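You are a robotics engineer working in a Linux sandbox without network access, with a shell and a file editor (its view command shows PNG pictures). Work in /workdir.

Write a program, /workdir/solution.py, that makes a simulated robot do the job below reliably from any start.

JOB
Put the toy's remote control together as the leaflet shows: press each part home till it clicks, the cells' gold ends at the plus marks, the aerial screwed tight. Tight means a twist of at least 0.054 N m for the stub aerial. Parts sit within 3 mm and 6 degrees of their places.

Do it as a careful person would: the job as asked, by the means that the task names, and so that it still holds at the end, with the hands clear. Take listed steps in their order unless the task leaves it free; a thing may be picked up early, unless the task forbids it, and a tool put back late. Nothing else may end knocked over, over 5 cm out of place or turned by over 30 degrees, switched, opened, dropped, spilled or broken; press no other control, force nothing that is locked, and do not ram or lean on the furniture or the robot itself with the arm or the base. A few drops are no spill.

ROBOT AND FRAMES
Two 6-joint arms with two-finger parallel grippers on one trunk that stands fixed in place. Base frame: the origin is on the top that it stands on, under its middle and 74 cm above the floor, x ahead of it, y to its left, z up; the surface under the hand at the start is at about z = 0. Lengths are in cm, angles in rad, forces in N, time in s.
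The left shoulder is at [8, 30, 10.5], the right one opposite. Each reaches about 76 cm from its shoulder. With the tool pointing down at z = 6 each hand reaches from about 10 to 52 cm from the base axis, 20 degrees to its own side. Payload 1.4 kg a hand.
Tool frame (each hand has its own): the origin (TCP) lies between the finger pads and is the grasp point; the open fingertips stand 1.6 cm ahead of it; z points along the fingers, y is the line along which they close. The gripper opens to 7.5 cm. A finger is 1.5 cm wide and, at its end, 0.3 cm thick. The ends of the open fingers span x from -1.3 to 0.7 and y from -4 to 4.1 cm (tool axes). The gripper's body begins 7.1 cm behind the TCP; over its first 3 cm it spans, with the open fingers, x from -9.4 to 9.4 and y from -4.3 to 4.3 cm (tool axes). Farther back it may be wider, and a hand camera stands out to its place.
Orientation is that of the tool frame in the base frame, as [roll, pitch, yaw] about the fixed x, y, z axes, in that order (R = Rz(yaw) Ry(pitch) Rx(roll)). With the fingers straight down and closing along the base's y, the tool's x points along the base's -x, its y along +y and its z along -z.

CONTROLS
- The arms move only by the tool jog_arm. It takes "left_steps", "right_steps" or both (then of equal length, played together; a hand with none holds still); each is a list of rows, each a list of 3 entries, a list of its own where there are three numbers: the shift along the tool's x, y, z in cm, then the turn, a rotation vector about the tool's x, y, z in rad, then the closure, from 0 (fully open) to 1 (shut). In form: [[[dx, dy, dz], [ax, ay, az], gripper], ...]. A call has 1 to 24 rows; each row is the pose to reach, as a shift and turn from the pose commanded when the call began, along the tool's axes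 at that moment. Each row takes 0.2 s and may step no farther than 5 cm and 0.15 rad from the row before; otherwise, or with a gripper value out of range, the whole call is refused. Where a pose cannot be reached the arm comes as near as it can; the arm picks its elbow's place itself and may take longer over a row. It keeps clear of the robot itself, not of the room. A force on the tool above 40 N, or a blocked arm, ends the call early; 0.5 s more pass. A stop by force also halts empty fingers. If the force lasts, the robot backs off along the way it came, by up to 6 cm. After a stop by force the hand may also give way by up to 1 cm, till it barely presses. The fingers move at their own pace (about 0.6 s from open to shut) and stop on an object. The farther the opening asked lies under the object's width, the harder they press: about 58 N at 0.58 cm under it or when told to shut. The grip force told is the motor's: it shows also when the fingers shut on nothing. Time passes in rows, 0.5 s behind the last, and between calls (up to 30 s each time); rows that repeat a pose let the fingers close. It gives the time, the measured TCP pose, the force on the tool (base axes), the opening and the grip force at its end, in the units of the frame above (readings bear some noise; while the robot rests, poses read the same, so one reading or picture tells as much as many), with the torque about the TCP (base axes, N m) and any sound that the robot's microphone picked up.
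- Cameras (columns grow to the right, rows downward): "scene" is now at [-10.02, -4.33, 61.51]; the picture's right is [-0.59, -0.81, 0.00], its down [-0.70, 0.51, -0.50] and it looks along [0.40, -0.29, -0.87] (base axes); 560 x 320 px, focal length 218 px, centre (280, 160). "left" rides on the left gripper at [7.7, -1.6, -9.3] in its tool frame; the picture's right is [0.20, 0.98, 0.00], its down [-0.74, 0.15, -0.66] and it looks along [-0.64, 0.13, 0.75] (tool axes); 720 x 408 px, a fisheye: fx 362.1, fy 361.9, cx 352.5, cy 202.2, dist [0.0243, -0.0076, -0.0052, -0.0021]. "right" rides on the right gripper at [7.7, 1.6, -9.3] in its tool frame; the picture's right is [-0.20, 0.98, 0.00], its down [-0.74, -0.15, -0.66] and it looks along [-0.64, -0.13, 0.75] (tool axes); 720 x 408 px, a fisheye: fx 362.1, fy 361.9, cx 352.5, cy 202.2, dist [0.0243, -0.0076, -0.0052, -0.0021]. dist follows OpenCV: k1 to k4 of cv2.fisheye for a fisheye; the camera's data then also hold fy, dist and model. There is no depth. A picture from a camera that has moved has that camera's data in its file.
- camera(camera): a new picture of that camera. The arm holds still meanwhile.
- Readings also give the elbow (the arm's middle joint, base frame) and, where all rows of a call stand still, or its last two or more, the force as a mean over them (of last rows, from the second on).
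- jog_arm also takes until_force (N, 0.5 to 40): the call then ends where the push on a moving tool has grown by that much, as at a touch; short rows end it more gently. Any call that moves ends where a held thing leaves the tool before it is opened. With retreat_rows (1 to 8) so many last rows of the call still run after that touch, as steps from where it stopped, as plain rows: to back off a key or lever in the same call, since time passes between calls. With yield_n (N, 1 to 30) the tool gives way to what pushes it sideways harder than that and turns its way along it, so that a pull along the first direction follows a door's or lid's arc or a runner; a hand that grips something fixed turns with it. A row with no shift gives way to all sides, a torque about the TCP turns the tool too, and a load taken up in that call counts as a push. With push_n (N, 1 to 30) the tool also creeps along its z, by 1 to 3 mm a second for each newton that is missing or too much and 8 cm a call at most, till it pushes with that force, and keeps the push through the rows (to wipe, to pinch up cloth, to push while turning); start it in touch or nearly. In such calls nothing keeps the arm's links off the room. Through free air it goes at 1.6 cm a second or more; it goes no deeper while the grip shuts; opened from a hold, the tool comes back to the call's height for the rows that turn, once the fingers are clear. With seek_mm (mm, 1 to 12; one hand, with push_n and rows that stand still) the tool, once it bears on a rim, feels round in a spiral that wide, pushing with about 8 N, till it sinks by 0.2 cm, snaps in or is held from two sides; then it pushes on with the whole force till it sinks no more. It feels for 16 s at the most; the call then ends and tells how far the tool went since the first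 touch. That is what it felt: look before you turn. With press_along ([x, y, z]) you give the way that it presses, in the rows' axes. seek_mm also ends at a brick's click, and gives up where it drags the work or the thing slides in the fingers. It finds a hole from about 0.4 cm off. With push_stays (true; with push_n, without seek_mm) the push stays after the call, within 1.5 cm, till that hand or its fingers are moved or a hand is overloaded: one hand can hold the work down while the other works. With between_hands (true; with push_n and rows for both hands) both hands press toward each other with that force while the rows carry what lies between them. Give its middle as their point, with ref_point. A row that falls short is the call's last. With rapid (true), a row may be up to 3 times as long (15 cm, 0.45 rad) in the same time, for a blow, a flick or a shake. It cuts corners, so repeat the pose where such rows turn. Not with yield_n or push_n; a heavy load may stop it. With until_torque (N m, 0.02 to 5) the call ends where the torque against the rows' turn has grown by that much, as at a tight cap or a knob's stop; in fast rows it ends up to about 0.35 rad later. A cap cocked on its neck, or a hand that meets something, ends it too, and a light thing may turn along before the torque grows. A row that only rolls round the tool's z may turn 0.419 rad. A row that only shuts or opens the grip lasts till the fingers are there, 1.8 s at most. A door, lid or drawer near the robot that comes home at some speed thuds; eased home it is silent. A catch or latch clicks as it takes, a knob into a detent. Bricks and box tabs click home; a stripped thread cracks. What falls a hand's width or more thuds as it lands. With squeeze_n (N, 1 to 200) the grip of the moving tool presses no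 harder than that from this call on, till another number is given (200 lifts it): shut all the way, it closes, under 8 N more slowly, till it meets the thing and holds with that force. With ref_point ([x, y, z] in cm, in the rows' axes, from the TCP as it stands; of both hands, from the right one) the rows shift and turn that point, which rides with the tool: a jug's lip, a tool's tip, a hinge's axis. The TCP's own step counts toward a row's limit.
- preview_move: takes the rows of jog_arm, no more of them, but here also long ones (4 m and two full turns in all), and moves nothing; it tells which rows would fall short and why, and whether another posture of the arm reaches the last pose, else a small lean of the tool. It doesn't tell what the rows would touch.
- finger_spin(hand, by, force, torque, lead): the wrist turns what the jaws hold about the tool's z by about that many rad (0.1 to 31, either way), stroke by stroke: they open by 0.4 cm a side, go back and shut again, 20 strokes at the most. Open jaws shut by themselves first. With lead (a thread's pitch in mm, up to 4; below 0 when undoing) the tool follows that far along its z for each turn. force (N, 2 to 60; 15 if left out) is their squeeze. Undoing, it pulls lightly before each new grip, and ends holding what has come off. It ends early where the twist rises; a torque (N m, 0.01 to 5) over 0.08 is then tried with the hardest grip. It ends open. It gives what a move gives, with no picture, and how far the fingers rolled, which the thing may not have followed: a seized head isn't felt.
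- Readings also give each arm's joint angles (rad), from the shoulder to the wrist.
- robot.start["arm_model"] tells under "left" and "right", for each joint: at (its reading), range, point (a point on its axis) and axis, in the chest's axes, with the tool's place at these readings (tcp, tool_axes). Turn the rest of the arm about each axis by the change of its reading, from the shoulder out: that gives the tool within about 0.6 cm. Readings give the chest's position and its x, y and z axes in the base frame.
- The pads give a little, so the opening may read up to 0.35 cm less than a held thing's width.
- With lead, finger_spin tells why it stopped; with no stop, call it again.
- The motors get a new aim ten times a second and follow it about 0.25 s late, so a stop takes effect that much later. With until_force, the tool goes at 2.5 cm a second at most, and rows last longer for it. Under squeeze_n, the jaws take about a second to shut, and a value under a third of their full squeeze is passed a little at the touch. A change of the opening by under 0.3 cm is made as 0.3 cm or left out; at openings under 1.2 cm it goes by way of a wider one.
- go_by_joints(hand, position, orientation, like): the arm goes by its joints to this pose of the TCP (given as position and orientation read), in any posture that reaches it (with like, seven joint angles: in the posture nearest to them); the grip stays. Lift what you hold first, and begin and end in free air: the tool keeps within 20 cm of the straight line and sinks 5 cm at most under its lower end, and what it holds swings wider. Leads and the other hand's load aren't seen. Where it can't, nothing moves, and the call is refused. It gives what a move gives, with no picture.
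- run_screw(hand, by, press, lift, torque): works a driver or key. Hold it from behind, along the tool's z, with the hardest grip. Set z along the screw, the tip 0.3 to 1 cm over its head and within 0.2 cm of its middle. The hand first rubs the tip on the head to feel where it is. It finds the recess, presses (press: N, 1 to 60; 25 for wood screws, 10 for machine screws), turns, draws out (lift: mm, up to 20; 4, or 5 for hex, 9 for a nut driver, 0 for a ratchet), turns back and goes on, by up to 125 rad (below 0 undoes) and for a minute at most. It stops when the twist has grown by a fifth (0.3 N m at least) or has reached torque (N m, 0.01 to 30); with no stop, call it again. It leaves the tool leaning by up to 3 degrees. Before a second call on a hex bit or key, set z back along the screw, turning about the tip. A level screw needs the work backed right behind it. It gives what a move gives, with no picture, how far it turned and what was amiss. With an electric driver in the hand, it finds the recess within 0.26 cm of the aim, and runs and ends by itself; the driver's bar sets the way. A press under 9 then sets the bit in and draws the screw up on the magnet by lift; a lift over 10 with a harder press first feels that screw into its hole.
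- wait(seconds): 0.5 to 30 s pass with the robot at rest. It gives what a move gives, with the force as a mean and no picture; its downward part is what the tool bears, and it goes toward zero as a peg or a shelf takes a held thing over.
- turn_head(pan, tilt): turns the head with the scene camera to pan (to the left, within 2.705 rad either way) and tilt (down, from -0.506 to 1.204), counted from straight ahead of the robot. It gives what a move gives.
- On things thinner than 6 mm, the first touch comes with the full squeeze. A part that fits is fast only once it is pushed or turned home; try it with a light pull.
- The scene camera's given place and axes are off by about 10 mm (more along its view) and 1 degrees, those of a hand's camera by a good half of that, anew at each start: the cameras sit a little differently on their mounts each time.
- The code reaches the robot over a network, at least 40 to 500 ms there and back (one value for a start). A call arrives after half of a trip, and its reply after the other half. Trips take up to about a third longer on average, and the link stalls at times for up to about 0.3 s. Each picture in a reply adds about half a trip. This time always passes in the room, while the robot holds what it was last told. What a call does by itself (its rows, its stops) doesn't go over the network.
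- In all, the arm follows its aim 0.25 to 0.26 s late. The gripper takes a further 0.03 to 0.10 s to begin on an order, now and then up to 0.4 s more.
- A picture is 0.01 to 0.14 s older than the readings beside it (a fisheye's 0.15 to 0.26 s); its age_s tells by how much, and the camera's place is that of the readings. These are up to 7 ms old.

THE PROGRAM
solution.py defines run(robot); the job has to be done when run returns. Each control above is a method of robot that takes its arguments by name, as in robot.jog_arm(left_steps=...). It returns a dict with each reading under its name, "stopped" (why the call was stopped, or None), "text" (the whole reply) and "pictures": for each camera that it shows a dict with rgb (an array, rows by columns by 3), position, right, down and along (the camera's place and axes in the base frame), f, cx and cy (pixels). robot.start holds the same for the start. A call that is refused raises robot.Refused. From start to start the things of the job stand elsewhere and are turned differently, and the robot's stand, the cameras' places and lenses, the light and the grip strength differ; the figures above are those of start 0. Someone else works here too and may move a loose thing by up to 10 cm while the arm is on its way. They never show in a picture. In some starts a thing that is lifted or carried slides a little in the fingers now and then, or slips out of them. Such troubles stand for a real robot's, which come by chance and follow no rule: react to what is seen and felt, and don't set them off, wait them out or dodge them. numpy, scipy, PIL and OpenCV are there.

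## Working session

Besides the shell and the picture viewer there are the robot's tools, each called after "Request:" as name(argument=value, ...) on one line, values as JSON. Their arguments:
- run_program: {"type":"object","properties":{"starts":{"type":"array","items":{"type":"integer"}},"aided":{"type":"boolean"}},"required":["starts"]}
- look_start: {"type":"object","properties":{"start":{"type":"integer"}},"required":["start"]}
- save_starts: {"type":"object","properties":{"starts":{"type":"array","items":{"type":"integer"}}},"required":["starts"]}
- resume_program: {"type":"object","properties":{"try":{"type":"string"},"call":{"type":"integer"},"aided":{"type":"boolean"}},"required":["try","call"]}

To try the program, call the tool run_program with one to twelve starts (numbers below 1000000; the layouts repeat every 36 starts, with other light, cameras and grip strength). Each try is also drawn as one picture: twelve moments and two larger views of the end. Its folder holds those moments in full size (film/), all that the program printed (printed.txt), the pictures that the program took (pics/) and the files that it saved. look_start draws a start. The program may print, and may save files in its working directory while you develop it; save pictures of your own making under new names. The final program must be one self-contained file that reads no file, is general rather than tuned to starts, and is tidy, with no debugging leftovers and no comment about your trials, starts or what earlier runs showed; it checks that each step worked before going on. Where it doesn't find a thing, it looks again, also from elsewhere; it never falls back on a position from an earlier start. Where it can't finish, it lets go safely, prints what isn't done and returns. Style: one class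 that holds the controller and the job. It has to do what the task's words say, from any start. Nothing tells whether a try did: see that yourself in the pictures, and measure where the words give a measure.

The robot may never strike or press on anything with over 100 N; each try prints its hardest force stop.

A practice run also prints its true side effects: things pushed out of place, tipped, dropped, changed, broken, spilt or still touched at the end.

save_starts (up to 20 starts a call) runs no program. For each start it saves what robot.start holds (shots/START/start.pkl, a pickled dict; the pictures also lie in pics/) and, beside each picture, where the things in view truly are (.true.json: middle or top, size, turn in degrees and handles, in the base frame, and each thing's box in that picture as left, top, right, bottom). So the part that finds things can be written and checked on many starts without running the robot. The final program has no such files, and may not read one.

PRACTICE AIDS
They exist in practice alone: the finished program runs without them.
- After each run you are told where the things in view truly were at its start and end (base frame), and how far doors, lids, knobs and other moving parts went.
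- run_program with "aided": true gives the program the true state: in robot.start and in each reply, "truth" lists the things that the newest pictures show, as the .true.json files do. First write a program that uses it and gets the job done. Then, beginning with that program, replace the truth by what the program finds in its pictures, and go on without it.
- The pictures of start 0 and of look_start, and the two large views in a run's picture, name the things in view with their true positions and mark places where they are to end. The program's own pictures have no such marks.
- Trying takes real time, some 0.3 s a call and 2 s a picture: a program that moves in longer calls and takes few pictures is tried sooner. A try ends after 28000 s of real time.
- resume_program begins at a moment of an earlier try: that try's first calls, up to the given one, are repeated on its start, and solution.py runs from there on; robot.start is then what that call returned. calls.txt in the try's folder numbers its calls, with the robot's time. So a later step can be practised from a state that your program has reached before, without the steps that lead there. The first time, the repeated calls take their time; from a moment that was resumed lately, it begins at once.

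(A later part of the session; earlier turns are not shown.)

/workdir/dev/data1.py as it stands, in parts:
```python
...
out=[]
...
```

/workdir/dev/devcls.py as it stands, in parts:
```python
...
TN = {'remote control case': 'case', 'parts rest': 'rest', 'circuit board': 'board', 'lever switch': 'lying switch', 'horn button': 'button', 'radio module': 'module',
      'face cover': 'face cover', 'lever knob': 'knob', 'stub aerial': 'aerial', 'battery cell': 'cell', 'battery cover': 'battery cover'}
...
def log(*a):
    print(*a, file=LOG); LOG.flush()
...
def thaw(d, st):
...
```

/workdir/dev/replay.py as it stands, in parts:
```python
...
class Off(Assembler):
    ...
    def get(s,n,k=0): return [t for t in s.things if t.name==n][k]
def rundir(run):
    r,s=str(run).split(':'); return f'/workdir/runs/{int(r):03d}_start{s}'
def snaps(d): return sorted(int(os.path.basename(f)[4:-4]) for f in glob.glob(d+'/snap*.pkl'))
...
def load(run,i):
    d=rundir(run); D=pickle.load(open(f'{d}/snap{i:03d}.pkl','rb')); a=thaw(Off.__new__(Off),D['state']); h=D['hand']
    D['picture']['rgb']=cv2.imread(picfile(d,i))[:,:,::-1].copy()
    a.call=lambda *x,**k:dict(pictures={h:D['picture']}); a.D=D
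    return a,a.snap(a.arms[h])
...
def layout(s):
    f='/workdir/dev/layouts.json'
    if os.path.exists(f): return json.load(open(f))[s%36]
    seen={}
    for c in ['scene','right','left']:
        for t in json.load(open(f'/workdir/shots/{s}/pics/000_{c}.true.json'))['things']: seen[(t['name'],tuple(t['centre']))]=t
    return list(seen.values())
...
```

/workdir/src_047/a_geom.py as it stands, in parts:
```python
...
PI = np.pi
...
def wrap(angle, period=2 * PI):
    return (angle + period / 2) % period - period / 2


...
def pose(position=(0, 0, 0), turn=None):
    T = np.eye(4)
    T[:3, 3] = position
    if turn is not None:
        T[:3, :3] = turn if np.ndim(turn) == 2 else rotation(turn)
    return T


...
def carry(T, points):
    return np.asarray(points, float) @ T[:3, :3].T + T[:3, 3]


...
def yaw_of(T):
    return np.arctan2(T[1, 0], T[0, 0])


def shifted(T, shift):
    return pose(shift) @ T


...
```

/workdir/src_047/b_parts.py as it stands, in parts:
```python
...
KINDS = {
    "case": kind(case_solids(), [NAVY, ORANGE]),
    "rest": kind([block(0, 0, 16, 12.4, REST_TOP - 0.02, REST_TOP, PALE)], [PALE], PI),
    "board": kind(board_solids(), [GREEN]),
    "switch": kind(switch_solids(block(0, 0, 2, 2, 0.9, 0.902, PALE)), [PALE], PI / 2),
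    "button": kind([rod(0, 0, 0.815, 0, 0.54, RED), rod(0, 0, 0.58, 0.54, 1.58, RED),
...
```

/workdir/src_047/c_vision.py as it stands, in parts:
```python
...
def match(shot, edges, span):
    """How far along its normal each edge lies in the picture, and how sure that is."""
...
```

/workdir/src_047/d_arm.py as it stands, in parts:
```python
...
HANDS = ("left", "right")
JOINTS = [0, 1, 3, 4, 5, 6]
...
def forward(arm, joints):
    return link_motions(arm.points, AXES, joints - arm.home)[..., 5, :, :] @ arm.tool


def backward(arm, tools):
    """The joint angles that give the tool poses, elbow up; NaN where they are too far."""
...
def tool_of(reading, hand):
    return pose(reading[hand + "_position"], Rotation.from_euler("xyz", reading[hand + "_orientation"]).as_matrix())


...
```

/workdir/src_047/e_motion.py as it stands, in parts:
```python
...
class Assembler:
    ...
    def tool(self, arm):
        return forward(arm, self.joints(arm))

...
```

```bash
cd /workdir; cat > dev/t_bias.py <<'E'
exec(open('/workdir/dev/replay.py').read())
import re
for s in range(132,144):
    d=rundir(f'47:{s}'); L=layout(s); out={h:[] for h in HANDS}
    for i in snaps(d):
        f=f'{d}/fit{i:03d}.pkl'
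        if not os.path.exists(f): continue
        D=pickle.load(open(f'{d}/snap{i:03d}.pkl','rb')); a=thaw(Off.__new__(Off),D['state']); arm=a.arms[D['hand']]
        F=open(f,'rb'); fits=[]
        try:
            while 1: fits.append(pickle.load(F))
        except EOFError: pass
        for name,_,T in fits:
            if arm.held is not None or name=='case' : continue
            it=arm.mount@T
            mid=KINDS[name].middle
            if np.linalg.norm(carry(it,mid))>6: continue
            p0=carry(tool_of(a.reading,arm.hand)@it,mid); p1=carry(a.tool(arm)@it,mid)
            c=[t['centre'] for t in L if TN.get(t['name'],'')==name]
            if not c: continue
            c=np.array(min(c,key=lambda c:np.linalg.norm(p0[:2]-c[:2])))
            if np.linalg.norm(p0[:2]-c[:2])<5: out[arm.hand].append((name,c,p0-c,p1-c))
    for h in HANDS:
        seen=set(); o=[]
        for n,c,e0,e1 in out[h][::-1]:
            if tuple(c) not in seen: seen.add(tuple(c)); o.append((e0,e1))
        if o:
            o=np.array(o); print(s,h[0],len(o),'read mean',o[:,0].mean(0).round(1),'rms',np.sqrt((o[:,0,:2]**2).sum(1).mean()).round(1),'| fit mean',o[:,1].mean(0).round(1),'rms',np.sqrt((o[:,1,:2]**2).sum(1).mean()).round(1))
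E
export OMP_NUM_THREADS=1; python dev/t_bias.py
```

```text
Traceback (most recent call last):
  File "/workdir/dev/t_bias.py", line 4, in <module>
    d=rundir(f'47:{s}'); L=layout(s); out={h:[] for h in HANDS}
                           ~~~~~~^^^
  File "<string>", line 24, in layout
FileNotFoundError: [Errno 2] No such file or directory: '/workdir/shots/132/pics/000_scene.true.json'
```

```bash
cd /workdir; sed -i "s#shots/{s}/pics/000_{c}.true#shots/{s%36}/pics/000_{c}.true#" dev/replay.py; export OMP_NUM_THREADS=1; python dev/t_bias.py
```

```text
132 r 11 read mean [-0.2  0.2  0.2] rms 0.8 | fit mean [-0.6 -0.1  0.1] rms 0.8
133 l 8 read mean [ 0.  -0.6  0.2] rms 1.0 | fit mean [-0.2  0.2  0.2] rms 0.8
133 r 4 read mean [-0.1  0.   0. ] rms 0.2 | fit mean [-0.3  0.3  0. ] rms 0.5
134 r 7 read mean [-0.  -0.1  0.4] rms 1.0 | fit mean [-1.6  1.1  0. ] rms 2.3
135 l 4 read mean [-0.1  0.4  0. ] rms 0.7 | fit mean [ 1.  -0.4  0.1] rms 1.1
135 r 8 read mean [-0.1 -0.3  0.1] rms 0.7 | fit mean [ 0.2 -0.6 -0. ] rms 1.0
136 l 5 read mean [-1.1 -1.5  0.3] rms 2.2 | fit mean [-1.  -0.   0.1] rms 1.6
136 r 9 read mean [-0.2 -0.4  0.1] rms 1.3 | fit mean [-0.   0.3  0. ] rms 1.4
137 l 3 read mean [ 0.1 -0.5  0.3] rms 0.7 | fit mean [-1.9  0.1 -0.1] rms 1.9
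137 r 5 read mean [0.  1.3 0.6] rms 1.7 | fit mean [-2.7 -0.2 -0.1] rms 2.7
138 l 4 read mean [-0.6  0.4  0.1] rms 1.8 | fit mean [ 0.4  0.9 -0. ] rms 1.8
138 r 6 read mean [-0.1 -0.1 -0.1] rms 0.8 | fit mean [ 1.3  0.4 -0.1] rms 1.5
139 l 2 read mean [-0.1  0.2  0.2] rms 0.4 | fit mean [ 0.  -0.6 -0.1] rms 0.6
139 r 9 read mean [ 0.  -0.   0.2] rms 0.8 | fit mean [-0.3 -0.4 -0.1] rms 0.8
140 l 5 read mean [-0.   0.2  0.1] rms 0.4 | fit mean [0.4 0.3 0.2] rms 0.6
140 r 7 read mean [-0.  -0.2 -0.1] rms 0.5 | fit mean [0.7 0.2 0. ] rms 0.8
141 l 2 read mean [-0.4 -0.3  0.2] rms 0.5 | fit mean [-0.4  0.3  0.1] rms 0.5
142 l 4 read mean [ 0.1 -0.4  0.3] rms 0.6 | fit mean [-0.5  0.4  0.1] rms 0.7
142 r 5 read mean [-0.3  0.2  0.4] rms 0.4 | fit mean [-0.4 -0.1  0.2] rms 0.5
143 l 8 read mean [-0.  -0.1  0.1] rms 0.3 | fit mean [-0.5 -0.7 -0. ] rms 0.9
143 r 4 read mean [-0.1  0.6  0.1] rms 0.9 | fit mean [-1.  -1.1 -0.1] rms 1.5
```

```bash
cd /workdir; cat > dev/t_bias2.py <<'E'
exec(open('/workdir/dev/replay.py').read())
import re
data={}
for run,rng in ((47,range(132,144)),(45,range(120,132))):
  for s in rng:
    d=rundir(f'{run}:{s}')
    Q={}
    for l in open(d+'/log.txt'):
        m=re.match(r' loc (\d+) . (.*?) q([\d.]+) s([\d.]+) n(\d+)',l)
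        if m: Q[int(m[1]),m[2]]=(float(m[3]),int(m[5]))
    for i in snaps(d):
        f=f'{d}/fit{i:03d}.pkl'
        if not os.path.exists(f): continue
        D=pickle.load(open(f'{d}/snap{i:03d}.pkl','rb')); a=thaw(Off.__new__(Off),D['state']); arm=a.arms[D['hand']]
        F=open(f,'rb'); fits=[]
        try:
            while 1: fits.append(pickle.load(F))
        except EOFError: pass
        if arm.held is not None: continue
        for name,_,T in fits:
            q,n=Q.get((i,name),(0,0))
            if q<.7 or n<100 or name not in('case','board','face cover','battery cover','module','lying switch','knob','button'): continue
            it=arm.mount@T; mid=KINDS[name].middle
            R=tool_of(a.reading,arm.hand); p0=carry(R@it,mid)
            c=[t for t in a.truth if TN.get(t['name'],'')==name and t['tilt']<1]
            if not c: continue
            t=min(c,key=lambda t:np.linalg.norm(p0[:2]-t['centre'][:2]))
            if np.linalg.norm(p0[:2]-t['centre'][:2])>4 or abs(t['foot_top_z'][0]-(1.5 if name=='board' else 0))>.15: continue
            data.setdefault((s,arm.hand),[]).append(dict(name=name,it=it@pose((*mid[:2],0)),R=R,q=backward(arm,R),c=np.r_[t['centre'][:2],1.5*(name=='board')],yaw=np.radians(t['yaw']),arm=arm))
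pickle.dump(data,open('/tmp/bias.pkl','wb'))
E
cat > dev/t_bias3.py <<'E'
exec(open('/workdir/dev/replay.py').read())
from scipy.optimize import least_squares
np.set_printoptions(suppress=True,linewidth=200,precision=2)
data=pickle.load(open('/tmp/bias.pkl','rb'))
def res(x,S,model):
    arm=S[0]['arm']; q=np.array([s['q'] for s in S]); it=np.array([s['it'] for s in S])
    T=forward(arm,q+x[:6]*('J' in model))@pose(x[6:9]*('T' in model),x[9:12]*('R' in model))
    W=T@it; dist=np.linalg.norm(it[:,:3,3],axis=1)[:,None]
    e=(W[:,:3,3]-[s['c'] for s in S]); big=np.array([s['name'] in('case','face cover','battery cover') for s in S])
    y=np.array([wrap(yaw_of(w)-s['yaw'],PI) for w,s in zip(W,S)])*big
    return e,np.c_[W[:,2,0]*big,W[:,2,1]*big,y],dist
def cost(x,S,model):
    e,r,dist=res(x,S,model); return np.r_[(e/(.1+.008*dist)).ravel(),(r/.012).ravel(),x/np.r_[[.06]*6,[2]*3,[.06]*3]]
P={}
for k,S in sorted(data.items()):
    if len(S)<25: continue
    out=''
    for m in ('J','TR','JT','JTR'):
        f=least_squares(cost,np.zeros(12),args=(S,m),loss='soft_l1'); e,r,_=res(f.x,S,m); P.setdefault(m,[]).append(f.x)
        out+=f' {m} {np.sqrt(np.mean(e**2)):.2f} {np.degrees(np.sqrt(np.mean(r**2))):.2f}'
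        if m=='J': b=np.degrees(f.x[:6]).round(1); arm=S[0]['arm']; q=np.array([s['q'] for s in S]); sh=np.linalg.norm((forward(arm,q+f.x[:6])-forward(arm,q))[:,:3,3],axis=1).mean()
    print(k[0],k[1][0],len(S),out,b,'tcp %.1f'%sh)
for m in P: X=np.array(P[m]); print(m,'rms',np.sqrt((X**2).mean(0))*np.r_[[57.3]*6,[1]*3,[57.3]*3],'mean',X.mean(0)*np.r_[[57.3]*6,[1]*3,[57.3]*3])
X=np.array(P['J'])[:,:6]; print(np.corrcoef(X.T))
E
export OMP_NUM_THREADS=1; python dev/t_bias2.py; python dev/t_bias3.py
```

```text
120 l 51  J 0.29 0.31 TR 0.45 1.11 JT 0.27 0.34 JTR 0.26 0.33 [-0.7 -1.5  2.4 -2.9  0.7 -2.7] tcp 0.8
120 r 69  J 0.32 0.42 TR 0.33 0.78 JT 0.31 0.42 JTR 0.31 0.37 [ 1.3  0.6 -0.2 -0.4  2.5 -4.3] tcp 0.6
121 l 85  J 0.35 0.61 TR 0.44 1.52 JT 0.35 0.62 JTR 0.32 0.59 [-1.8 -0.3  0.6 -2.1 -2.4 -2.6] tcp 0.7
121 r 51  J 0.63 0.58 TR 1.19 1.94 JT 0.68 0.52 JTR 0.62 0.62 [ 3.4 -2.3  2.3 -5.  -0.9  3.7] tcp 2.4
122 l 68  J 0.15 0.36 TR 0.14 0.61 JT 0.14 0.36 JTR 0.14 0.35 [-0.6 -0.6  1.2 -1.2 -0.9 -3.2] tcp 0.4
122 r 43  J 0.59 0.64 TR 0.97 1.55 JT 0.55 0.59 JTR 0.54 0.62 [-2.5  2.  -0.6  2.9  0.  -2.9] tcp 1.7
123 r 53  J 0.51 0.55 TR 0.62 1.63 JT 0.40 0.47 JTR 0.38 0.51 [ 5.1 -0.6  0.6 -3.2  2.8  2.8] tcp 1.4
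124 l 35  J 0.49 0.35 TR 0.99 1.20 JT 0.44 0.32 JTR 0.42 0.40 [ 1.5  1.9 -1.1  3.2 -2.4  3.9] tcp 1.9
124 r 43  J 0.21 0.41 TR 0.28 0.48 JT 0.20 0.41 JTR 0.21 0.39 [-0.2  0.5 -0.4  0.6  0.4 -1.9] tcp 0.4
125 l 49  J 0.17 0.23 TR 0.23 0.46 JT 0.15 0.23 JTR 0.14 0.21 [-0.8 -0.5  0.9 -1.5 -0.8  1.1] tcp 0.4
125 r 58  J 0.31 0.51 TR 0.52 0.68 JT 0.31 0.51 JTR 0.31 0.51 [-0.8  0.   1.   0.1  0.1  1.1] tcp 0.8
127 l 175  J 0.20 0.43 TR 0.32 0.52 JT 0.19 0.43 JTR 0.19 0.43 [ 0.3 -0.1 -0.4  1.  -0.5 -1.5] tcp 0.4
127 r 182  J 0.20 0.40 TR 0.30 0.56 JT 0.20 0.40 JTR 0.21 0.40 [-0.3 -0.4  0.3 -0.1 -1.2 -3.3] tcp 0.2
128 r 43  J 0.29 0.40 TR 0.84 1.91 JT 0.27 0.40 JTR 0.27 0.40 [-2.1  1.8 -1.7  3.3 -0.8 -2.7] tcp 1.3
129 l 28  J 0.18 0.27 TR 0.24 0.39 JT 0.18 0.27 JTR 0.15 0.27 [ 0.6  0.1  0.4  0.1  1.2 -0.9] tcp 0.3
129 r 45  J 0.23 0.24 TR 0.28 0.35 JT 0.21 0.25 JTR 0.20 0.25 [ 0.5 -0.5  0.6 -1.1 -0.3  0.5] tcp 0.4
130 r 26  J 0.52 0.40 TR 0.87 1.42 JT 0.48 0.38 JTR 0.46 0.33 [-2.2  1.8 -1.   2.6 -0.1 -2.6] tcp 1.1
131 l 64  J 0.19 0.50 TR 0.31 0.63 JT 0.16 0.50 JTR 0.15 0.44 [ 0.2  0.1  0.9 -0.4 -0.4 -3.4] tcp 0.6
131 r 124  J 0.22 0.50 TR 0.28 0.52 JT 0.22 0.49 JTR 0.22 0.49 [-0.3  0.1  0.3  0.2  0.6  0.3] tcp 0.4
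132 r 79  J 0.39 0.45 TR 0.50 0.94 JT 0.38 0.45 JTR 0.38 0.43 [-0.4  1.3 -1.   1.5  0.6 -0.6] tcp 0.6
133 l 47  J 0.24 0.40 TR 0.56 0.80 JT 0.24 0.40 JTR 0.24 0.38 [ 0.5  1.  -1.   1.7 -0.8 -1.7] tcp 0.6
133 r 38  J 0.21 0.57 TR 0.24 0.63 JT 0.21 0.57 JTR 0.20 0.57 [ 0.   0.  -0.2  0.  -0.6 -3.7] tcp 0.2
134 l 28  J 0.17 0.38 TR 0.19 0.34 JT 0.17 0.37 JTR 0.17 0.31 [ 0.2  0.9 -0.2  0.  -0.1  1.1] tcp 0.4
134 r 59  J 0.74 0.45 TR 0.87 1.13 JT 0.73 0.52 JTR 0.68 0.53 [-2.2  1.7 -0.7  2.5 -2.4 -0.7] tcp 1.1
135 l 29  J 0.43 0.46 TR 0.76 1.37 JT 0.41 0.48 JTR 0.38 0.39 [-1.8 -0.7  1.  -2.8 -0.8 -0.8] tcp 1.1
135 r 77  J 0.13 0.40 TR 0.15 0.48 JT 0.13 0.41 JTR 0.12 0.39 [-0.8 -0.1  0.3 -0.1 -0.9  2.2] tcp 0.2
136 r 66  J 0.25 0.44 TR 0.25 0.52 JT 0.25 0.44 JTR 0.24 0.44 [ 0.3 -0.5  0.8 -1.2  0.2  1.1] tcp 0.2
137 l 40  J 0.43 0.33 TR 0.86 1.44 JT 0.40 0.34 JTR 0.39 0.41 [ 1.   3.  -2.3  3.2 -3.5  0.6] tcp 1.6
137 r 28  J 0.83 0.66 TR 1.37 2.85 JT 0.75 0.53 JTR 0.73 0.58 [-3.6  4.8 -4.1  5.7 -2.  -3.6] tcp 1.8
138 r 75  J 0.52 0.39 TR 0.66 1.46 JT 0.50 0.39 JTR 0.49 0.42 [ 0.4 -2.5  2.2 -2.8 -1.2  4.7] tcp 0.9
139 l 30  J 0.27 0.38 TR 0.35 0.65 JT 0.25 0.37 JTR 0.24 0.37 [-1.   0.1  0.5 -1.6 -0.6 -0.9] tcp 0.7
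139 r 58  J 0.36 0.44 TR 0.42 0.78 JT 0.36 0.44 JTR 0.35 0.44 [-0.3  1.  -0.4  0.9  0.3 -0.9] tcp 0.4
140 r 63  J 0.30 0.39 TR 0.42 0.74 JT 0.29 0.38 JTR 0.28 0.36 [-0.  -0.9  0.7 -1.4 -1.4 -1.8] tcp 0.4
141 l 51  J 0.32 0.41 TR 0.46 0.91 JT 0.31 0.40 JTR 0.31 0.41 [-0.3  1.2 -1.1  1.4 -2.2  1.3] tcp 0.6
141 r 79  J 0.22 0.50 TR 0.38 1.20 JT 0.22 0.50 JTR 0.20 0.51 [ 1.5 -0.2  0.1 -0.6  3.4  0.7] tcp 0.4
142 l 32  J 0.27 0.30 TR 0.45 0.52 JT 0.26 0.30 JTR 0.25 0.29 [ 1.2  0.3 -0.   1.2  1.1  0. ] tcp 0.6
142 r 31  J 0.18 0.29 TR 0.25 0.34 JT 0.17 0.30 JTR 0.17 0.28 [-0.3  0.1  0.5 -0.2  0.2 -1.9] tcp 0.4
143 l 48  J 0.12 0.31 TR 0.15 0.31 JT 0.12 0.31 JTR 0.12 0.30 [ 0.  -0.   0.2  0.  -0.1  0.7] tcp 0.2
143 r 41  J 0.46 0.44 TR 0.86 1.87 JT 0.42 0.47 JTR 0.42 0.46 [-0.4  1.9 -1.9  2.9  3.2 -2.1] tcp 1.4
J rms [1.54 1.39 1.23 2.15 1.51 2.32 0.   0.   0.   0.   0.   0.  ] mean [-0.13  0.37 -0.01  0.17 -0.25 -0.64  0.    0.    0.    0.    0.    0.  ]
TR rms [0.   0.   0.   0.   0.   0.   0.38 0.55 0.24 1.21 2.28 2.  ] mean [ 0.    0.    0.    0.    0.    0.    0.06  0.02  0.17 -0.07  0.37 -0.53]
JT rms [1.3  1.15 1.81 2.97 1.49 2.2  0.33 0.16 0.62 0.   0.   0.  ] mean [-0.12  0.37  0.35 -0.18 -0.23 -0.63 -0.06  0.02 -0.16  0.    0.    0.  ]
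JTR rms [1.29 1.03 1.57 2.63 1.53 1.11 0.33 0.19 0.58 0.39 0.5  1.08] mean [-0.2   0.41  0.21 -0.03 -0.33 -0.35 -0.04  0.02 -0.12  0.18 -0.13 -0.36]
[[ 1.   -0.44  0.34 -0.47  0.37  0.52]
 [-0.44  1.   -0.95  0.93 -0.19 -0.32]
 [ 0.34 -0.95  1.   -0.92  0.16  0.29]
 [-0.47  0.93 -0.92  1.   -0.19 -0.3 ]
 [ 0.37 -0.19  0.16 -0.19  1.   -0.08]
 [ 0.52 -0.32  0.29 -0.3  -0.08  1.  ]]
```

```bash
cd /workdir; cat > dev/t_bias4.py <<'E'
exec(open('/workdir/dev/replay.py').read())
from scipy.optimize import least_squares
np.set_printoptions(suppress=True,linewidth=200,precision=2)
data=pickle.load(open('/tmp/bias.pkl','rb'))
def res(x,S,model):
    arm=S[0]['arm']; q=np.array([s['q'] for s in S]); it=np.array([s['it'] for s in S])
    T=forward(arm,q+x[:6]); T0=forward(arm,q)
    if 'O' in model: T[:,:3,3]=forward(arm,q+x[6:12]*('P' in model))[:,:3,3]
    if 'G' in model: T=forward(arm,q+x[:6]+x[6:12]*(q-arm.home))
    if 'S' in model:
        T=forward(arm,q+x[:6]+x[6:12]*np.sin(q)+x[12:18]*np.cos(q))
    if 'T' in model: T=T@pose(x[18:21]*10)
    W=T@it; dist=np.linalg.norm(it[:,:3,3],axis=1)[:,None]
    e=(W[:,:3,3]-[s['c'] for s in S]); big=np.array([s['name'] in('case','face cover','battery cover') for s in S])
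    y=np.array([wrap(yaw_of(w)-s['yaw'],PI) for w,s in zip(W,S)])*big
    return e,np.c_[W[:,2,0]*big,W[:,2,1]*big,y],dist
def cost(x,S,model):
    e,r,dist=res(x,S,model); return np.r_[(e/(.1+.008*dist)).ravel(),(r/.012).ravel(),x/.06]
P={};E={}
for k,S in sorted(data.items()):
    if len(S)<25: continue
    out=''
    for m in ('J','O','OP','OPT','G','S'):
        f=least_squares(cost,np.zeros(21),args=(S,m),loss='soft_l1'); e,r,_=res(f.x,S,m); P.setdefault(m,[]).append(f.x); v=np.sqrt(np.mean(e**2)),np.degrees(np.sqrt(np.mean(r**2))); E.setdefault(m,[]).append(v)
        out+=f' {m} {v[0]:.2f} {v[1]:.2f}'
        if m=='OP': b=np.degrees(f.x[:12]).round(1)
    if E['J'][-1][0]>.4: print(k[0],k[1][0],len(S),out,b)
for m in P: X=np.array(P[m]); print(m,np.mean(E[m],0),'rms',np.sqrt((X**2).mean(0))*57.3)
E
export OMP_NUM_THREADS=1; python dev/t_bias4.py
```

```text
121 r 51  J 0.63 0.58 O 1.31 0.62 OP 0.50 0.37 OPT 0.49 0.38 G 0.45 0.78 S 0.44 0.80 [-0.  -1.9 -1.9 -1.9 -0.8  0.2  0.3  0.1  0.4 -2.3 -7.1 -0.8]
122 r 43  J 0.59 0.64 O 0.95 0.63 OP 0.54 0.51 OPT 0.53 0.51 G 0.41 0.89 S 0.35 1.12 [ 1.6  1.6  1.6  1.6  0.6  1.1 -3.3  1.5 -0.   1.8 -1.7 -1.4]
123 r 53  J 0.51 0.55 O 0.67 0.61 OP 0.30 0.35 OPT 0.30 0.35 G 0.37 0.63 S 0.35 0.63 [ 0.3 -1.1 -1.1 -1.1  2.6 -2.1  1.5 -4.   2.9 -5.  -1.2  0.9]
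124 l 35  J 0.49 0.35 O 1.01 0.53 OP 0.47 0.27 OPT 0.40 0.27 G 0.31 0.52 S 0.31 0.48 [-0.6  1.4  1.4  1.4 -2.1  1.8  1.1  1.2 -0.2  2.2 -3.3  3. ]
130 r 26  J 0.52 0.40 O 0.78 0.54 OP 0.49 0.35 OPT 0.47 0.35 G 0.37 0.67 S 0.40 0.57 [ 1.2  1.2  1.2  1.2  0.3  0.7 -2.  -0.9  1.   0.3 -0.2 -5. ]
134 r 59  J 0.74 0.45 O 0.87 0.45 OP 0.70 0.40 OPT 0.66 0.40 G 0.31 1.06 S 0.30 1.05 [-3.4  1.3  1.3  1.3 -2.2 -1.9 -4.   0.4  0.5  0.8 -6.  -1.5]
135 l 29  J 0.43 0.46 O 0.57 0.73 OP 0.34 0.42 OPT 0.34 0.42 G 0.34 0.38 S 0.27 0.42 [-2.3 -1.  -1.  -1.  -0.8 -1.3 -1.8  1.3 -1.8  0.4 -0.9 -1.9]
137 l 40  J 0.43 0.33 O 0.79 0.62 OP 0.40 0.31 OPT 0.38 0.31 G 0.20 0.46 S 0.18 0.45 [ 1.   1.4  1.4  1.4 -3.6  0.6  1.3  1.1 -0.5  1.1 -2.8  1.4]
137 r 28  J 0.83 0.66 O 1.26 0.61 OP 0.80 0.44 OPT 0.72 0.44 G 0.50 0.86 S 0.47 0.96 [ 0.4  2.4  2.4  2.4 -1.6  0.4 -3.2  2.3 -1.1  2.1 -1.2 -3.6]
138 r 75  J 0.52 0.39 O 0.63 0.45 OP 0.47 0.36 OPT 0.47 0.36 G 0.31 0.67 S 0.32 0.66 [-0.4 -1.1 -1.1 -1.1 -1.4  3.9  0.2  0.1 -0.3  0.  -1.5  5.1]
143 r 41  J 0.46 0.44 O 0.67 0.59 OP 0.41 0.38 OPT 0.39 0.38 G 0.24 0.49 S 0.23 0.49 [ 0.1  1.1  1.1  1.1  3.4 -1.7 -0.8  0.9 -0.5  1.2  2.4  0.4]
J [0.33 0.42] rms [1.54 1.39 1.23 2.15 1.51 2.32 0.   0.   0.   0.   0.   0.   0.   0.   0.   0.   0.   0.   0.   0.   0.  ]
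O [0.48 0.49] rms [1.4  0.93 0.93 0.93 1.76 2.1  0.   0.   0.   0.   0.   0.   0.   0.   0.   0.   0.   0.   0.   0.   0.  ]
OP [0.3  0.39] rms [1.13 0.86 0.86 0.86 1.55 1.84 1.31 1.05 0.83 1.34 2.11 2.32 0.   0.   0.   0.   0.   0.   0.   0.   0.  ]
OPT [0.29 0.38] rms [1.05 0.86 0.86 0.86 1.53 1.83 1.15 1.13 1.1  1.61 2.17 4.45 0.   0.   0.   0.   0.   0.   1.85 2.06 2.72]
G [0.24 0.49] rms [1.05 1.13 1.2  1.99 1.52 2.22 1.27 1.43 1.15 1.08 2.47 0.44 0.   0.   0.   0.   0.   0.   0.   0.   0.  ]
S [0.23 0.49] rms [1.76 2.36 2.38 1.88 1.31 2.28 2.27 1.61 1.96 2.46 1.18 0.58 1.01 1.59 1.42 1.42 2.45 0.54 0.   0.   0.  ]
```

```bash
cd /workdir; cat >> dev/t_bias4.py <<'E'
E
sed '/^P={};E={}/,$d' dev/t_bias4.py > /tmp/t5.py; cat >> /tmp/t5.py <<'E'
for k in ((134,'right'),(137,'right')):
    S=data[k]; f=least_squares(cost,np.zeros(21),args=(S,'J'),loss='soft_l1'); e,r,d=res(f.x,S,'J'); e0,r0,_=res(0*f.x,S,'J')
    print(k); last=None
    for s,a,b,c,dd in zip(S,e,e0,r0,d):
        key=(s['name'],tuple(s['c']),dd[0]<8)
        if key!=last: print(s['name'][:8].ljust(8),s['c'][:2],'d%4.1f'%dd[0],'q',s['q'].round(1),'raw',b.round(1),np.degrees(c).round(1),'res',a.round(1))
        last=key
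E
export OMP_NUM_THREADS=1; python /tmp/t5.py
```

```text
(134, 'right')
battery  [ 23.1 -23.3] d19.1 q [ 1.  -0.5  2.   1.3  1.6  0.1] raw [0.8 1.8 0.6] [-2.2  3.4  1.2] res [-0.8  0.6  0. ]
case     [ 17. -45.] d20.7 q [-0.4 -0.7  2.1  1.4  1.7  0.8] raw [ 0.6 -2.   1.3] [-3.8 -2.   0.9] res [-0.9 -0.6  0.5]
face cov [ 25.6 -65. ] d37.0 q [-0.4 -0.7  2.1  1.4  1.7  0.8] raw [ 1.  -2.3  2.8] [3.6 4.  0.9] res [-0.7 -1.   0.5]
case     [ 17. -45.] d16.6 q [-1.  -0.6  2.1  1.4  1.6 -0.4] raw [-0.9 -2.7  0.9] [-5.   0.5  1. ] res [-1.3 -1.   0.4]
board    [37.  -2.6] d18.6 q [0.6 0.1 1.6 1.1 1.6 0. ] raw [0.9 1.1 0.7] [-0.  0.  0.] res [-0.3 -0.  -0.4]
battery  [ 23.1 -23.3] d15.8 q [ 0.3 -0.4  2.   1.3  1.6 -0.9] raw [ 1.1 -0.3  0.2] [1.4 2.9 1.4] res [-0.6 -0.2  0.1]
knob     [ 15.1 -30.3] d10.1 q [ 0.3 -0.1  2.2  1.4  1.8  0.4] raw [ 0.4 -0.2 -0.5] [ 0. -0.  0.] res [-1.2  0.   0. ]
case     [ 17. -45.] d 9.9 q [-1.  -0.4  2.3  1.2  1.6  0.4] raw [-1.  -2.3  0.7] [-4.7  0.9  1. ] res [-1.4 -0.9  0.5]
case     [ 14.7 -52.8] d10.3 q [-1.1 -0.2  2.2  1.   1.6  0.4] raw [-0.9 -2.1  1. ] [-5.   0.6  1.2] res [-1.5 -1.   0.4]
case     [ 14.7 -52.8] d 6.2 q [-1.3  0.1  2.   1.   1.6  0.2] raw [-1.5 -2.2  0.6] [-4.8  1.7  0.9] res [-2.  -1.1  0.3]
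board    [37.  -2.6] d 9.7 q [0.8 0.5 1.3 1.2 1.6 0. ] raw [0.2 1.4 0.4] [-0.  0.  0.] res [-0.4  0.  -0.6]
board    [37.  -2.6] d 6.8 q [ 0.8  0.6  1.2  1.3  1.6 -0.7] raw [0.1 1.3 0.3] [-0.  0.  0.] res [-0.3 -0.1 -0.6]
case     [21.  -0.3] d 7.7 q [ 1.1  0.3  1.6  1.1  1.6 -0.4] raw [-0.4  1.7  0.4] [-3.1  2.5  1.6] res [-0.6  0.4 -0.2]
case     [21.  -0.4] d 8.1 q [ 1.1  0.2  1.8  1.1  1.6 -0.4] raw [-0.3  1.7  0.5] [-2.9  2.5  1.3] res [-0.5  0.4 -0.1]
button   [ 30.5 -26.3] d 9.7 q [ 0.2 -0.2  2.1  1.1  1.6 -0. ] raw [ 0.6 -0.2  0.4] [ 0. -0.  0.] res [-0.7 -0.3 -0. ]
button   [ 30.5 -26.3] d 6.8 q [ 0.4 -0.2  2.2  1.1  1.6 -1.8] raw [0.7 0.1 0.9] [0. 0. 0.] res [-0.6 -0.3  0.2]
case     [21.  -0.4] d 8.1 q [ 1.2  0.3  1.6  1.1  1.6 -0.4] raw [-0.4  1.8  0.5] [-3.   2.4  1.4] res [-0.6  0.4 -0.1]
module   [ 37.4 -35.7] d 6.4 q [-0.2  0.3  1.7  1.   1.6 -0.1] raw [ 0.3 -0.7  0.2] [ 0. -0.  0.] res [-1.  -0.8 -0.3]
case     [21.  -0.4] d 7.1 q [ 1.2  0.5  1.5  1.2  1.6 -0.4] raw [-0.4  1.7  0.4] [-3.1  2.4  1.5] res [-0.5  0.3 -0.2]
face cov [ 25.6 -65. ] d 9.5 q [-1.1  0.4  1.4  1.1  1.6 -0. ] raw [-1.  -2.2  1.1] [5.3 0.7 1.1] res [-2.1 -1.3  0.1]
face cov [ 25.6 -65. ] d 6.9 q [-1.1  0.4  1.5  1.   1.7  0.6] raw [-0.7 -1.9  1.1] [5.1 0.9 1.2] res [-1.9 -1.1  0.2]
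knob     [ 27.5 -19.1] d 9.9 q [ 0.5 -0.2  2.1  1.1  1.6 -0. ] raw [0.7 0.7 0.5] [ 0. -0.  0.] res [-0.6  0.1 -0. ]
knob     [ 27.5 -19.1] d 6.5 q [ 0.7 -0.2  2.2  1.   1.6 -1.6] raw [0.4 1.2 0.4] [0. 0. 0.] res [-0.7  0.4 -0.2]
case     [20.8 -0.4] d10.3 q [1.  0.2 1.7 1.1 1.6 0.5] raw [-0.2  1.7  0.4] [-2.3  2.9  1.8] res [-0.7  0.5 -0. ]
knob     [ 15.1 -30.3] d10.0 q [-0.6 -0.3  2.3  1.5  1.5  1.2] raw [-0.8 -1.6 -0.6] [ 0. -0.  0.] res [-1.1 -0.4  0.1]
knob     [ 15.1 -30.3] d 6.5 q [-0.8  0.1  2.3  1.3  1.4  0.2] raw [-1.3 -1.4 -1. ] [-0. -0.  0.] res [-1.3 -0.4 -0.1]
case     [20.8 -0.4] d10.2 q [ 1.1  0.2  1.7  1.1  1.6 -0. ] raw [-0.2  1.8  0.6] [-2.4  2.8  1.5] res [-0.6  0.5  0. ]
(137, 'right')
face cov [ 30.1 -26.8] d15.3 q [ 0.2 -0.3  2.1  1.3  1.6  0.1] raw [1.4 0.5 1.4] [ 6.3 -1.5  0.2] res [-0.5 -0.2  1.1]
battery  [35.1  7.8] d26.1 q [0.7 0.4 1.  1.4 1.6 0. ] raw [1.7 3.3 1.8] [ 6.8 -3.  -0.7] res [ 0.4  0.1 -0.4]
face cov [ 30.1 -26.8] d20.2 q [-0.2 -0.2  1.8  1.4  1.6  0.1] raw [ 1.9 -1.9  1. ] [ 6.  -4.2  0.3] res [-0.7 -1.7  1. ]
case     [20.3  8. ] d 8.7 q [1.1 0.5 1.3 1.2 1.6 1.6] raw [-0.8  3.9  1.2] [ 0.9  8.1 -0.3] res [-0.   1.5 -0.1]
button   [20.7 -5.9] d 6.8 q [1.1 0.1 1.9 1.  1.6 0.3] raw [-0.7  3.7  0.8] [ 0.  0. -0.] res [-0.2  1.8  0.2]
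module   [ 36.1 -14.4] d 6.6 q [ 0.6  0.3  1.7  1.   1.6 -0.3] raw [0.5 2.1 0.6] [ 0. -0.  0.] res [ 0.1 -0.1 -0.4]
face cov [ 30.1 -26.8] d 8.6 q [ 0.2 -0.2  2.1  1.   1.6  0. ] raw [1.  0.5 1.1] [ 7.  -0.6 -0.2] res [-0.4 -0.6  0.9]
face cov [ 30.1 -26.8] d 6.8 q [ 0.2 -0.   2.1  1.   1.6  0.1] raw [0.8 0.4 0.4] [ 7.  -1.2 -0.1] res [-0.4 -0.8  0.3]
face cov [27.  -6.2] d 8.7 q [1.  0.1 1.9 1.  1.6 0. ] raw [-0.3  3.6  1.2] [ 5.2  6.3 -1.2] res [-0.   1.6  0.2]
case     [21.2  6.8] d 5.7 q [1.2 0.5 1.4 1.1 1.6 1.7] raw [-1.3  3.9  1.2] [ 0.5  8.2 -0. ] res [-0.1  1.8 -0.3]
case     [21.4  6.9] d 5.6 q [1.2 0.5 1.4 1.1 1.6 1.7] raw [-1.4  3.9  1.3] [ 0.8  7.9 -0.1] res [-0.2  1.8 -0.3]
knob     [ 37.7 -33.9] d 8.7 q [-0.1  0.   1.9  0.9  1.6  0. ] raw [ 1.2 -0.8  0.9] [ 0. -0. -0.] res [-0.4 -1.9 -0. ]
knob     [ 37.7 -33.9] d 6.4 q [-0.   0.2  1.8  1.   1.6 -0.6] raw [ 1.  -0.3  0.4] [ 0. -0.  0.] res [-0.5 -1.6 -0.4]
```

```bash
cd /workdir; cat > dev/t_bias5.py <<'E'
exec(open('/workdir/dev/replay.py').read())
from scipy.optimize import least_squares
np.set_printoptions(suppress=True,linewidth=200,precision=2)
data=pickle.load(open('/tmp/bias.pkl','rb'))
def res(x,S,model):
    arm=S[0]['arm']; q=np.array([s['q'] for s in S]); it=np.array([s['it'] for s in S])
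    T=forward(arm,q+x[:6])
    if 'B' in model: T=shifted(T,x[6:9]*50)
    if 'Z' in model: T=shifted(T,(forward(arm,arm.home)-forward(arm,arm.home+x[:6]))[:3,3])
    if 'T' in model: T=T@pose(x[9:12]*5,x[12:15]*.2)
    W=T@it; dist=np.linalg.norm(it[:,:3,3],axis=1)[:,None]
    e=(W[:,:3,3]-[s['c'] for s in S]); big=np.array([s['name'] in('case','face cover','battery cover') for s in S])
    y=np.array([wrap(yaw_of(w)-s['yaw'],PI) for w,s in zip(W,S)])*big
    return e,np.c_[W[:,2,0]*big,W[:,2,1]*big,y],dist
def cost(x,S,model):
    e,r,dist=res(x,S,model); return np.r_[(e/(.1+.008*dist)).ravel(),(r/.012).ravel(),x/.06]
P={};E={};Z=[]
for k,S in sorted(data.items()):
    if len(S)<25: continue
    out=''
    for m in ('J','B','Z','ZT','BT'):
        f=least_squares(cost,np.zeros(15),args=(S,m),loss='soft_l1'); e,r,_=res(f.x,S,m); P.setdefault(m,[]).append(f.x); v=np.sqrt(np.mean(e**2)),np.degrees(np.sqrt(np.mean(r**2))); E.setdefault(m,[]).append(v)
        out+=f' {m} {v[0]:.2f} {v[1]:.2f}'
        if m=='B': arm=S[0]['arm']; b=np.degrees(f.x[:6]).round(1),(f.x[6:9]*50).round(1),(forward(arm,arm.home)-forward(arm,arm.home+f.x[:6]))[:3,3].round(1); Z.append(b[1]-b[2])
    if E['J'][-1][0]>.4: print(k[0],k[1][0],len(S),out,*b)
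for m in P: X=np.array(P[m]); print(m,np.mean(E[m],0),'rms',np.sqrt((X**2).mean(0))*57.3)
print(np.mean(Z,0),np.std(Z,0),arm.home); X=np.array(P['Z'])[:,:6]; print(np.corrcoef(X.T))
E
export OMP_NUM_THREADS=1; python dev/t_bias5.py; sed -n 1,100p src/d_arm.py
```

```text
121 r 51  J 0.63 0.58 B 0.16 0.38 Z 0.20 0.45 ZT 0.16 0.38 BT 0.16 0.37 [ 0.2  0.1 -1.1 -4.6 -0.8  0.5] [-2.4 -0.4 -0.3] [-2.3 -0.4 -0.1]
122 r 43  J 0.59 0.64 B 0.16 0.60 Z 0.20 0.55 ZT 0.14 0.54 BT 0.13 0.54 [ 0.2  0.7  0.   4.5  0.1 -0.3] [ 2.1 -0.1 -0.4] [ 1.9 -0.1 -0.1]
123 r 53  J 0.51 0.55 B 0.18 0.37 Z 0.20 0.47 ZT 0.17 0.38 BT 0.16 0.37 [ 1.9 -0.7  1.  -3.6  2.7 -0.5] [-1.1  0.2  0.1] [-1.1 -0.4  0.2]
124 l 35  J 0.49 0.35 B 0.17 0.27 Z 0.19 0.27 ZT 0.17 0.27 BT 0.16 0.27 [-0.7  0.2  0.6  3.4 -2.   1.8] [ 1.6 -0.3 -0.3] [ 1.7 -0.3 -0. ]
130 r 26  J 0.52 0.40 B 0.14 0.35 Z 0.15 0.36 ZT 0.13 0.30 BT 0.13 0.30 [ 0.4 -0.2 -0.6  4.3  0.2 -0.1] [ 1.5 -0.1 -0.5] [ 1.6 -0.2 -0.7]
134 r 59  J 0.74 0.45 B 0.15 0.40 Z 0.17 0.42 ZT 0.15 0.39 BT 0.14 0.39 [-0.8  0.1 -0.3  4.1 -1.9  0.7] [ 1.6  0.  -0.6] [ 1.6 -0.1 -0.4]
135 l 29  J 0.43 0.46 B 0.24 0.43 Z 0.27 0.43 ZT 0.23 0.31 BT 0.22 0.30 [-0.3  0.8 -0.5 -3.  -0.6  0.6] [-1.3  0.2  0.3] [-1.5 -0.1  0.5]
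137 l 40  J 0.43 0.33 B 0.15 0.34 Z 0.15 0.34 ZT 0.14 0.34 BT 0.13 0.34 [-0.5  0.3  0.1  3.8 -3.4 -0.8] [ 1.6 -0.6 -0.2] [ 1.6 -0.6 -0.2]
137 r 28  J 0.83 0.66 B 0.15 0.46 Z 0.17 0.44 ZT 0.15 0.46 BT 0.14 0.46 [-0.2  0.4  1.1  6.2 -1.6 -0.2] [ 3.2 -0.4 -0.2] [ 2.9 -0.3 -0.1]
138 r 75  J 0.52 0.39 B 0.21 0.37 Z 0.21 0.38 ZT 0.19 0.37 BT 0.19 0.37 [-0.2 -0.3  0.2 -3.2 -1.4  4.1] [-1.2 -0.4  0.2] [-1.3 -0.6  0.1]
143 r 41  J 0.46 0.44 B 0.14 0.40 Z 0.14 0.40 ZT 0.14 0.40 BT 0.13 0.39 [ 1.   0.4  0.1  3.2  3.2 -0.9] [ 1.3  0.4 -0.1] [ 1.3  0.4 -0.1]
J [0.33 0.42] rms [1.54 1.39 1.23 2.15 1.51 2.32 0.   0.   0.   0.   0.   0.   0.   0.   0.  ]
B [0.17 0.4 ] rms [0.55 0.4  0.58 2.49 1.46 1.9  1.23 0.3  0.32 0.   0.   0.   0.   0.   0.  ]
Z [0.19 0.41] rms [0.49 0.41 0.54 2.61 1.45 1.87 0.   0.   0.   0.   0.   0.   0.   0.   0.  ]
ZT [0.16 0.38] rms [0.49 0.35 0.55 2.59 1.43 2.   0.   0.   0.   0.75 1.01 2.02 1.18 1.99 3.35]
BT [0.15 0.38] rms [0.5  0.45 0.57 2.42 1.43 1.84 1.23 0.29 0.55 0.79 0.54 4.39 1.1  1.97 0.29]
[ 0.06  0.05 -0.12] [0.12 0.16 0.17] [0.   0.47 1.29 1.39 1.57 0.  ]
[[ 1.   -0.13  0.15 -0.1   0.91 -0.23]
 [-0.13  1.   -0.23  0.25 -0.19 -0.11]
 [ 0.15 -0.23  1.   -0.17  0.15 -0.01]
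 [-0.1   0.25 -0.17  1.   -0.11  0.01]
 [ 0.91 -0.19  0.15 -0.11  1.   -0.18]
 [-0.23 -0.11 -0.01  0.01 -0.18  1.  ]]


# ---------------------------------------------------------------- the arms

HANDS = ("left", "right")
JOINTS = [0, 1, 3, 4, 5, 6]
AXES = np.array([EZ, EY, EY, EY, -EX, -EZ])
STIFFNESS = np.array([8000, 8000, 8000, 1000, 1000, 1000])  # N cm per rad


def turns_about(axis, angles):
    cross = np.cross(np.eye(3), axis)
    angles = np.asarray(angles, float)[..., None, None]
    return np.eye(3) + np.sin(angles) * cross + (1 - np.cos(angles)) * cross @ cross


def link_motions(points, axes, changes):
    """How each link moves when the joints turn by the changes; any leading axes are kept."""
    motions, total = [], np.eye(4)
    for point, axis, angles in zip(points, axes, np.moveaxis(changes, -1, 0)):
        step = np.zeros(np.shape(angles) + (4, 4))
        step[..., :3, :3] = turns_about(axis, angles)
        step[..., :3, 3] = point - step[..., :3, :3] @ point
        step[..., 3, 3] = 1
        total = total @ step
        motions.append(total)
    return np.stack(motions, -3)


def arm_of(model, chest):
    """An arm's geometry, taken at the posture in which it points ahead with the tool straight down."""
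    at = np.array(model["at"])[JOINTS]
    ranges = np.array(model["range"])[JOINTS]
    home = np.array([0, at[1], at[2], PI - at[1] - at[2], PI / 2, 0])
    points = np.array(model["point"])[JOINTS] + chest
    motions = link_motions(points, unit(np.array(model["axis"])[JOINTS]), home - at)
    points = np.array([carry(motion, point) for motion, point in zip(motions, points)])
    tool = pose(carry(motions[5], np.array(model["tcp"]) + chest), DOWN)
    points[:, 1] = tool[1, 3] = points[0, 1]
    points[4] = points[5] = points[5, 0], points[0, 1], points[4, 2]
    shoulder, elbow, wrist, centre = points[1:5]
    corner = elbow + 6 * rotation(-1.33 * EY) @ unit(wrist - elbow)
    balls = [(0, shoulder - 1.5 * EZ, 4.5)]
    balls += [(1, shoulder + share * (elbow - shoulder), radius)
              for share, radius in ((0.07, 4.1), (0.2, 3.4), (0.35, 3.4), (0.5, 3.4), (0.65, 3.6), (0.8, 4.0), (1, 5.0))]
    balls += [(2, corner + share * (wrist - corner), 4.2) for share in (0, 0.2, 0.4, 0.6, 0.8)]
    balls += [(3, wrist, 4.2), (3, centre + 5 * EX, 4.0), (4, centre, 4.0)]
    links, centres, radii = map(np.array, zip(*balls))
    return Rec(home=home, points=points, tool=tool, low=ranges[:, 0], high=ranges[:, 1],
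               links=links, centres=centres, radii=radii, bias=np.zeros(6))


def forward(arm, joints):
    return link_motions(arm.points, AXES, joints - arm.home)[..., 5, :, :] @ arm.tool


def backward(arm, tools):
    """The joint angles that give the tool poses, elbow up; NaN where they are too far."""
    base, shoulder, elbow, wrist, centre = arm.points[:5]
    spot = tools[..., :3, :3] @ carry(inverse(arm.tool), centre) + tools[..., :3, 3] - base
    yaw = np.arctan2(spot[..., 1], spot[..., 0])
    M = turns_about(EZ, -yaw) @ tools[..., :3, :3] @ DOWN
    pitch = np.arctan2(M[..., 0, 2], M[..., 2, 2])
    lean, roll = np.arcsin(np.clip(M[..., 1, 2], -1, 1)), -np.arctan2(M[..., 1, 0], M[..., 1, 1])
    upper, fore, last, start = [v[2] + 1j * v[0] for v in (elbow - shoulder, wrist - elbow, centre - wrist, shoulder - base)]
    goal = spot[..., 2] + 1j * np.hypot(spot[..., 0], spot[..., 1]) - start - last * np.exp(1j * pitch)
    cosine = (abs(goal) ** 2 - abs(upper) ** 2 - abs(fore) ** 2) / (2 * abs(upper * fore))
    bend = np.where(abs(cosine) <= 1, np.arccos(np.clip(cosine, -1, 1)), np.nan) - np.angle(fore / upper)
    with np.errstate(invalid="ignore"):
        swing = np.angle(goal / (upper + fore * np.exp(1j * bend)))
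    return arm.home + np.stack([yaw, swing, bend, wrap(pitch - swing - bend), lean, roll], -1)


def leeway(arm, joints):
    """How far true joint angles stay inside the joints' ranges."""
    read = joints - arm.bias
    return np.nan_to_num(np.minimum(read - arm.low, arm.high - read).min(-1), nan=-1.0)


def jacobian(arm, joints, point):
    """Shift of a point that rides with the tool and turn of the tool, in the base's axes, for each joint."""
    motions = link_motions(arm.points, AXES, joints - arm.home)
    axes = np.einsum("kij,kj->ki", motions[:, :3, :3], AXES)
    pivots = np.einsum("kij,kj->ki", motions[:, :3, :3], arm.points) + motions[:, :3, 3]
    return np.c_[np.cross(axes, point - pivots), axes].T


def tool_of(reading, hand):
    return pose(reading[hand + "_position"], Rotation.from_euler("xyz", reading[hand + "_orientation"]).as_matrix())


def hand_balls(hand, opening):
    """Balls (centre and radius, in the tool's frame) around the gripper and its camera, and along the fingers."""
    side = 1 if hand == "right" else -1
    body = [(-4.4, 0, -13, 3.8), (7.9, 1.6 * side, -9.6, 2.0), (4.6, side, -11, 1.5), (1.5, 0.5 * side, -11.5, 1.8)]
    body += [(x, y, -9, 2.6) for x in (-7, -4.2, -1.4) for y in (-2.4, 2.4)]
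    fingers = []
    for y in (1, -1):
        body += [(x, y * (opening / 2 + 1.3), -5.8, 1.6) for x in (-5.6, -3.2, -0.6)]
        for z, radius in ((1.45, 0.15), (1.0, 0.2), (0.4, 0.25), (-0.3, 0.3), (-1.2, 0.4), (-2.3, 0.6), (-3.7, 0.9)):
```

```bash
cd /workdir; cat > /tmp/t6.py <<'E'
exec(open('/workdir/dev/replay.py').read())
np.set_printoptions(suppress=True,linewidth=200,precision=2)
for run,s in ((47,137),(45,121),(47,134),(47,136),(45,123)):
    d=rundir(f'{run}:{s}'); E=[]
    for i in snaps(d)[::3]:
        D=pickle.load(open(f'{d}/snap{i:03d}.pkl','rb')); a=thaw(Off.__new__(Off),D['state']); arm=a.arms['right']
        q=np.array(a.reading['right_joint angles'])[JOINTS]; T=tool_of(a.reading,'right')
        E.append(np.r_[(forward(arm,q)-T)[:3,3],np.degrees(q-backward(arm,T))])
    E=np.array(E); print(s,'mean',E.mean(0),'sd',E.std(0)); print('   ',arm.points[:5,[0,2]].ravel(),arm.points[0,1],arm.tool[:3,3],arm.home,a.reading['chest position'])
E
export OMP_NUM_THREADS=1; python /tmp/t6.py; grep -n "bias" src/*.py | cut -c1-170
```

```text
137 mean [ 0.01 -0.   -0.01  0.   -0.    0.03 -0.04  0.01  0.  ] sd [0.02 0.02 0.03 0.05 0.06 0.06 0.06 0.08 0.06]
    [ 6.01  6.39  8.01 10.48 18.69 34.62 43.77 37.38 43.77 29.98] -30.0 [ 39.37 -30.    13.35] [0.   0.42 1.28 1.44 1.57 0.  ] [0.01, -0.0, 10.48]
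121 mean [-0.01  0.01 -0.02  0.02 -0.03  0.06 -0.04  0.01  0.02] sd [0.02 0.02 0.02 0.07 0.06 0.05 0.05 0.07 0.07]
    [ 5.99  6.39  7.99 10.48 19.68 34.16 44.77 36.7  44.77 29.3 ] -29.99 [ 40.37 -29.99  12.67] [0.   0.46 1.25 1.43 1.57 0.  ] [-0.01, 0.01, 10.48]
134 mean [ 0.01  0.02 -0.01  0.05  0.03 -0.01 -0.01  0.02  0.04] sd [0.02 0.02 0.03 0.08 0.07 0.08 0.07 0.09 0.08]
    [ 6.01  6.41  8.01 10.5  19.82 34.11 45.01 35.55 45.01 28.15] -29.98 [ 40.6  -29.98  11.52] [0.   0.46 1.29 1.39 1.57 0.  ] [0.01, 0.02, 10.5]
136 mean [-0.   -0.    0.01  0.   -0.01 -0.    0.01 -0.   -0.  ] sd [0.02 0.03 0.03 0.06 0.06 0.07 0.06 0.07 0.06]
    [ 6.    6.42  8.   10.51 19.83 34.11 45.   35.72 45.   28.32] -30.0 [ 40.6  -30.    11.69] [0.   0.46 1.28 1.39 1.57 0.  ] [-0.0, 0.0, 10.51]
123 mean [-0.01 -0.   -0.    0.01 -0.01  0.02  0.01 -0.01  0.02] sd [0.02 0.02 0.02 0.05 0.06 0.05 0.04 0.05 0.07]
    [ 5.99  6.4   7.99 10.49 19.76 34.13 44.91 36.07 44.91 28.67] -30.0 [ 40.51 -30.    12.04] [0.   0.46 1.27 1.41 1.57 0.  ] [-0.01, -0.0, 10.49]
src/d_arm.py:50:               links=links, centres=centres, radii=radii, bias=np.zeros(6))
src/d_arm.py:76:    read = joints - arm.bias
src/d_arm.py:164:def solve_biases(arms, sightings):
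src/d_arm.py:171:        pull = np.r_[np.concatenate([arms[h].bias for h in HANDS]) * 0.035 ** -2, np.zeros(size - 12)]
src/d_arm.py:173:            joints = s.joints + arms[s.hand].bias
src/d_arm.py:186:            arms[hand].bias = arms[hand].bias + step[6 * k:6 * k + 6]
src/e_motion.py:38:        return backward(arm, tool_of(self.reading, arm.hand)) + arm.bias
src/e_motion.py:77:        fenced = (box_gaps(self.fences, carry_all(forward(arm, joints - arm.bias), gripper[:, :3])) - gripper[:, 3]).min(1)
src/e_motion.py:131:        poses = forward(arm, path - arm.bias)
src/f_look.py:22:        shot.arm, shot.joints, shot.floor = arm, self.joints(arm) - arm.bias, None
src/f_look.py:70:        J = np.kron(np.eye(2), level[:3, :3].T) @ jacobian(shot.arm, shot.joints + shot.arm.bias, world[:3, 3])
src/f_look.py:206:        J = jacobian(arm, shot.joints + arm.bias, seen[:3, 3])
src/f_look.py:219:            spread = solve_biases(self.arms, self.sightings)
src/f_look.py:222:            shot.camera = forward(arm, shot.joints + arm.bias) @ arm.mount
src/g_plan.py:78:        poses = forward(arm, np.vstack([path[np.linspace(0, len(path) - 1, 16).astype(int)], joints[1:]]) - arm.bias)
src/h_handle.py:37:        poses = forward(arm, joints - arm.bias)
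src/h_handle.py:168:        poses = forward(arm, joints - arm.bias)
```

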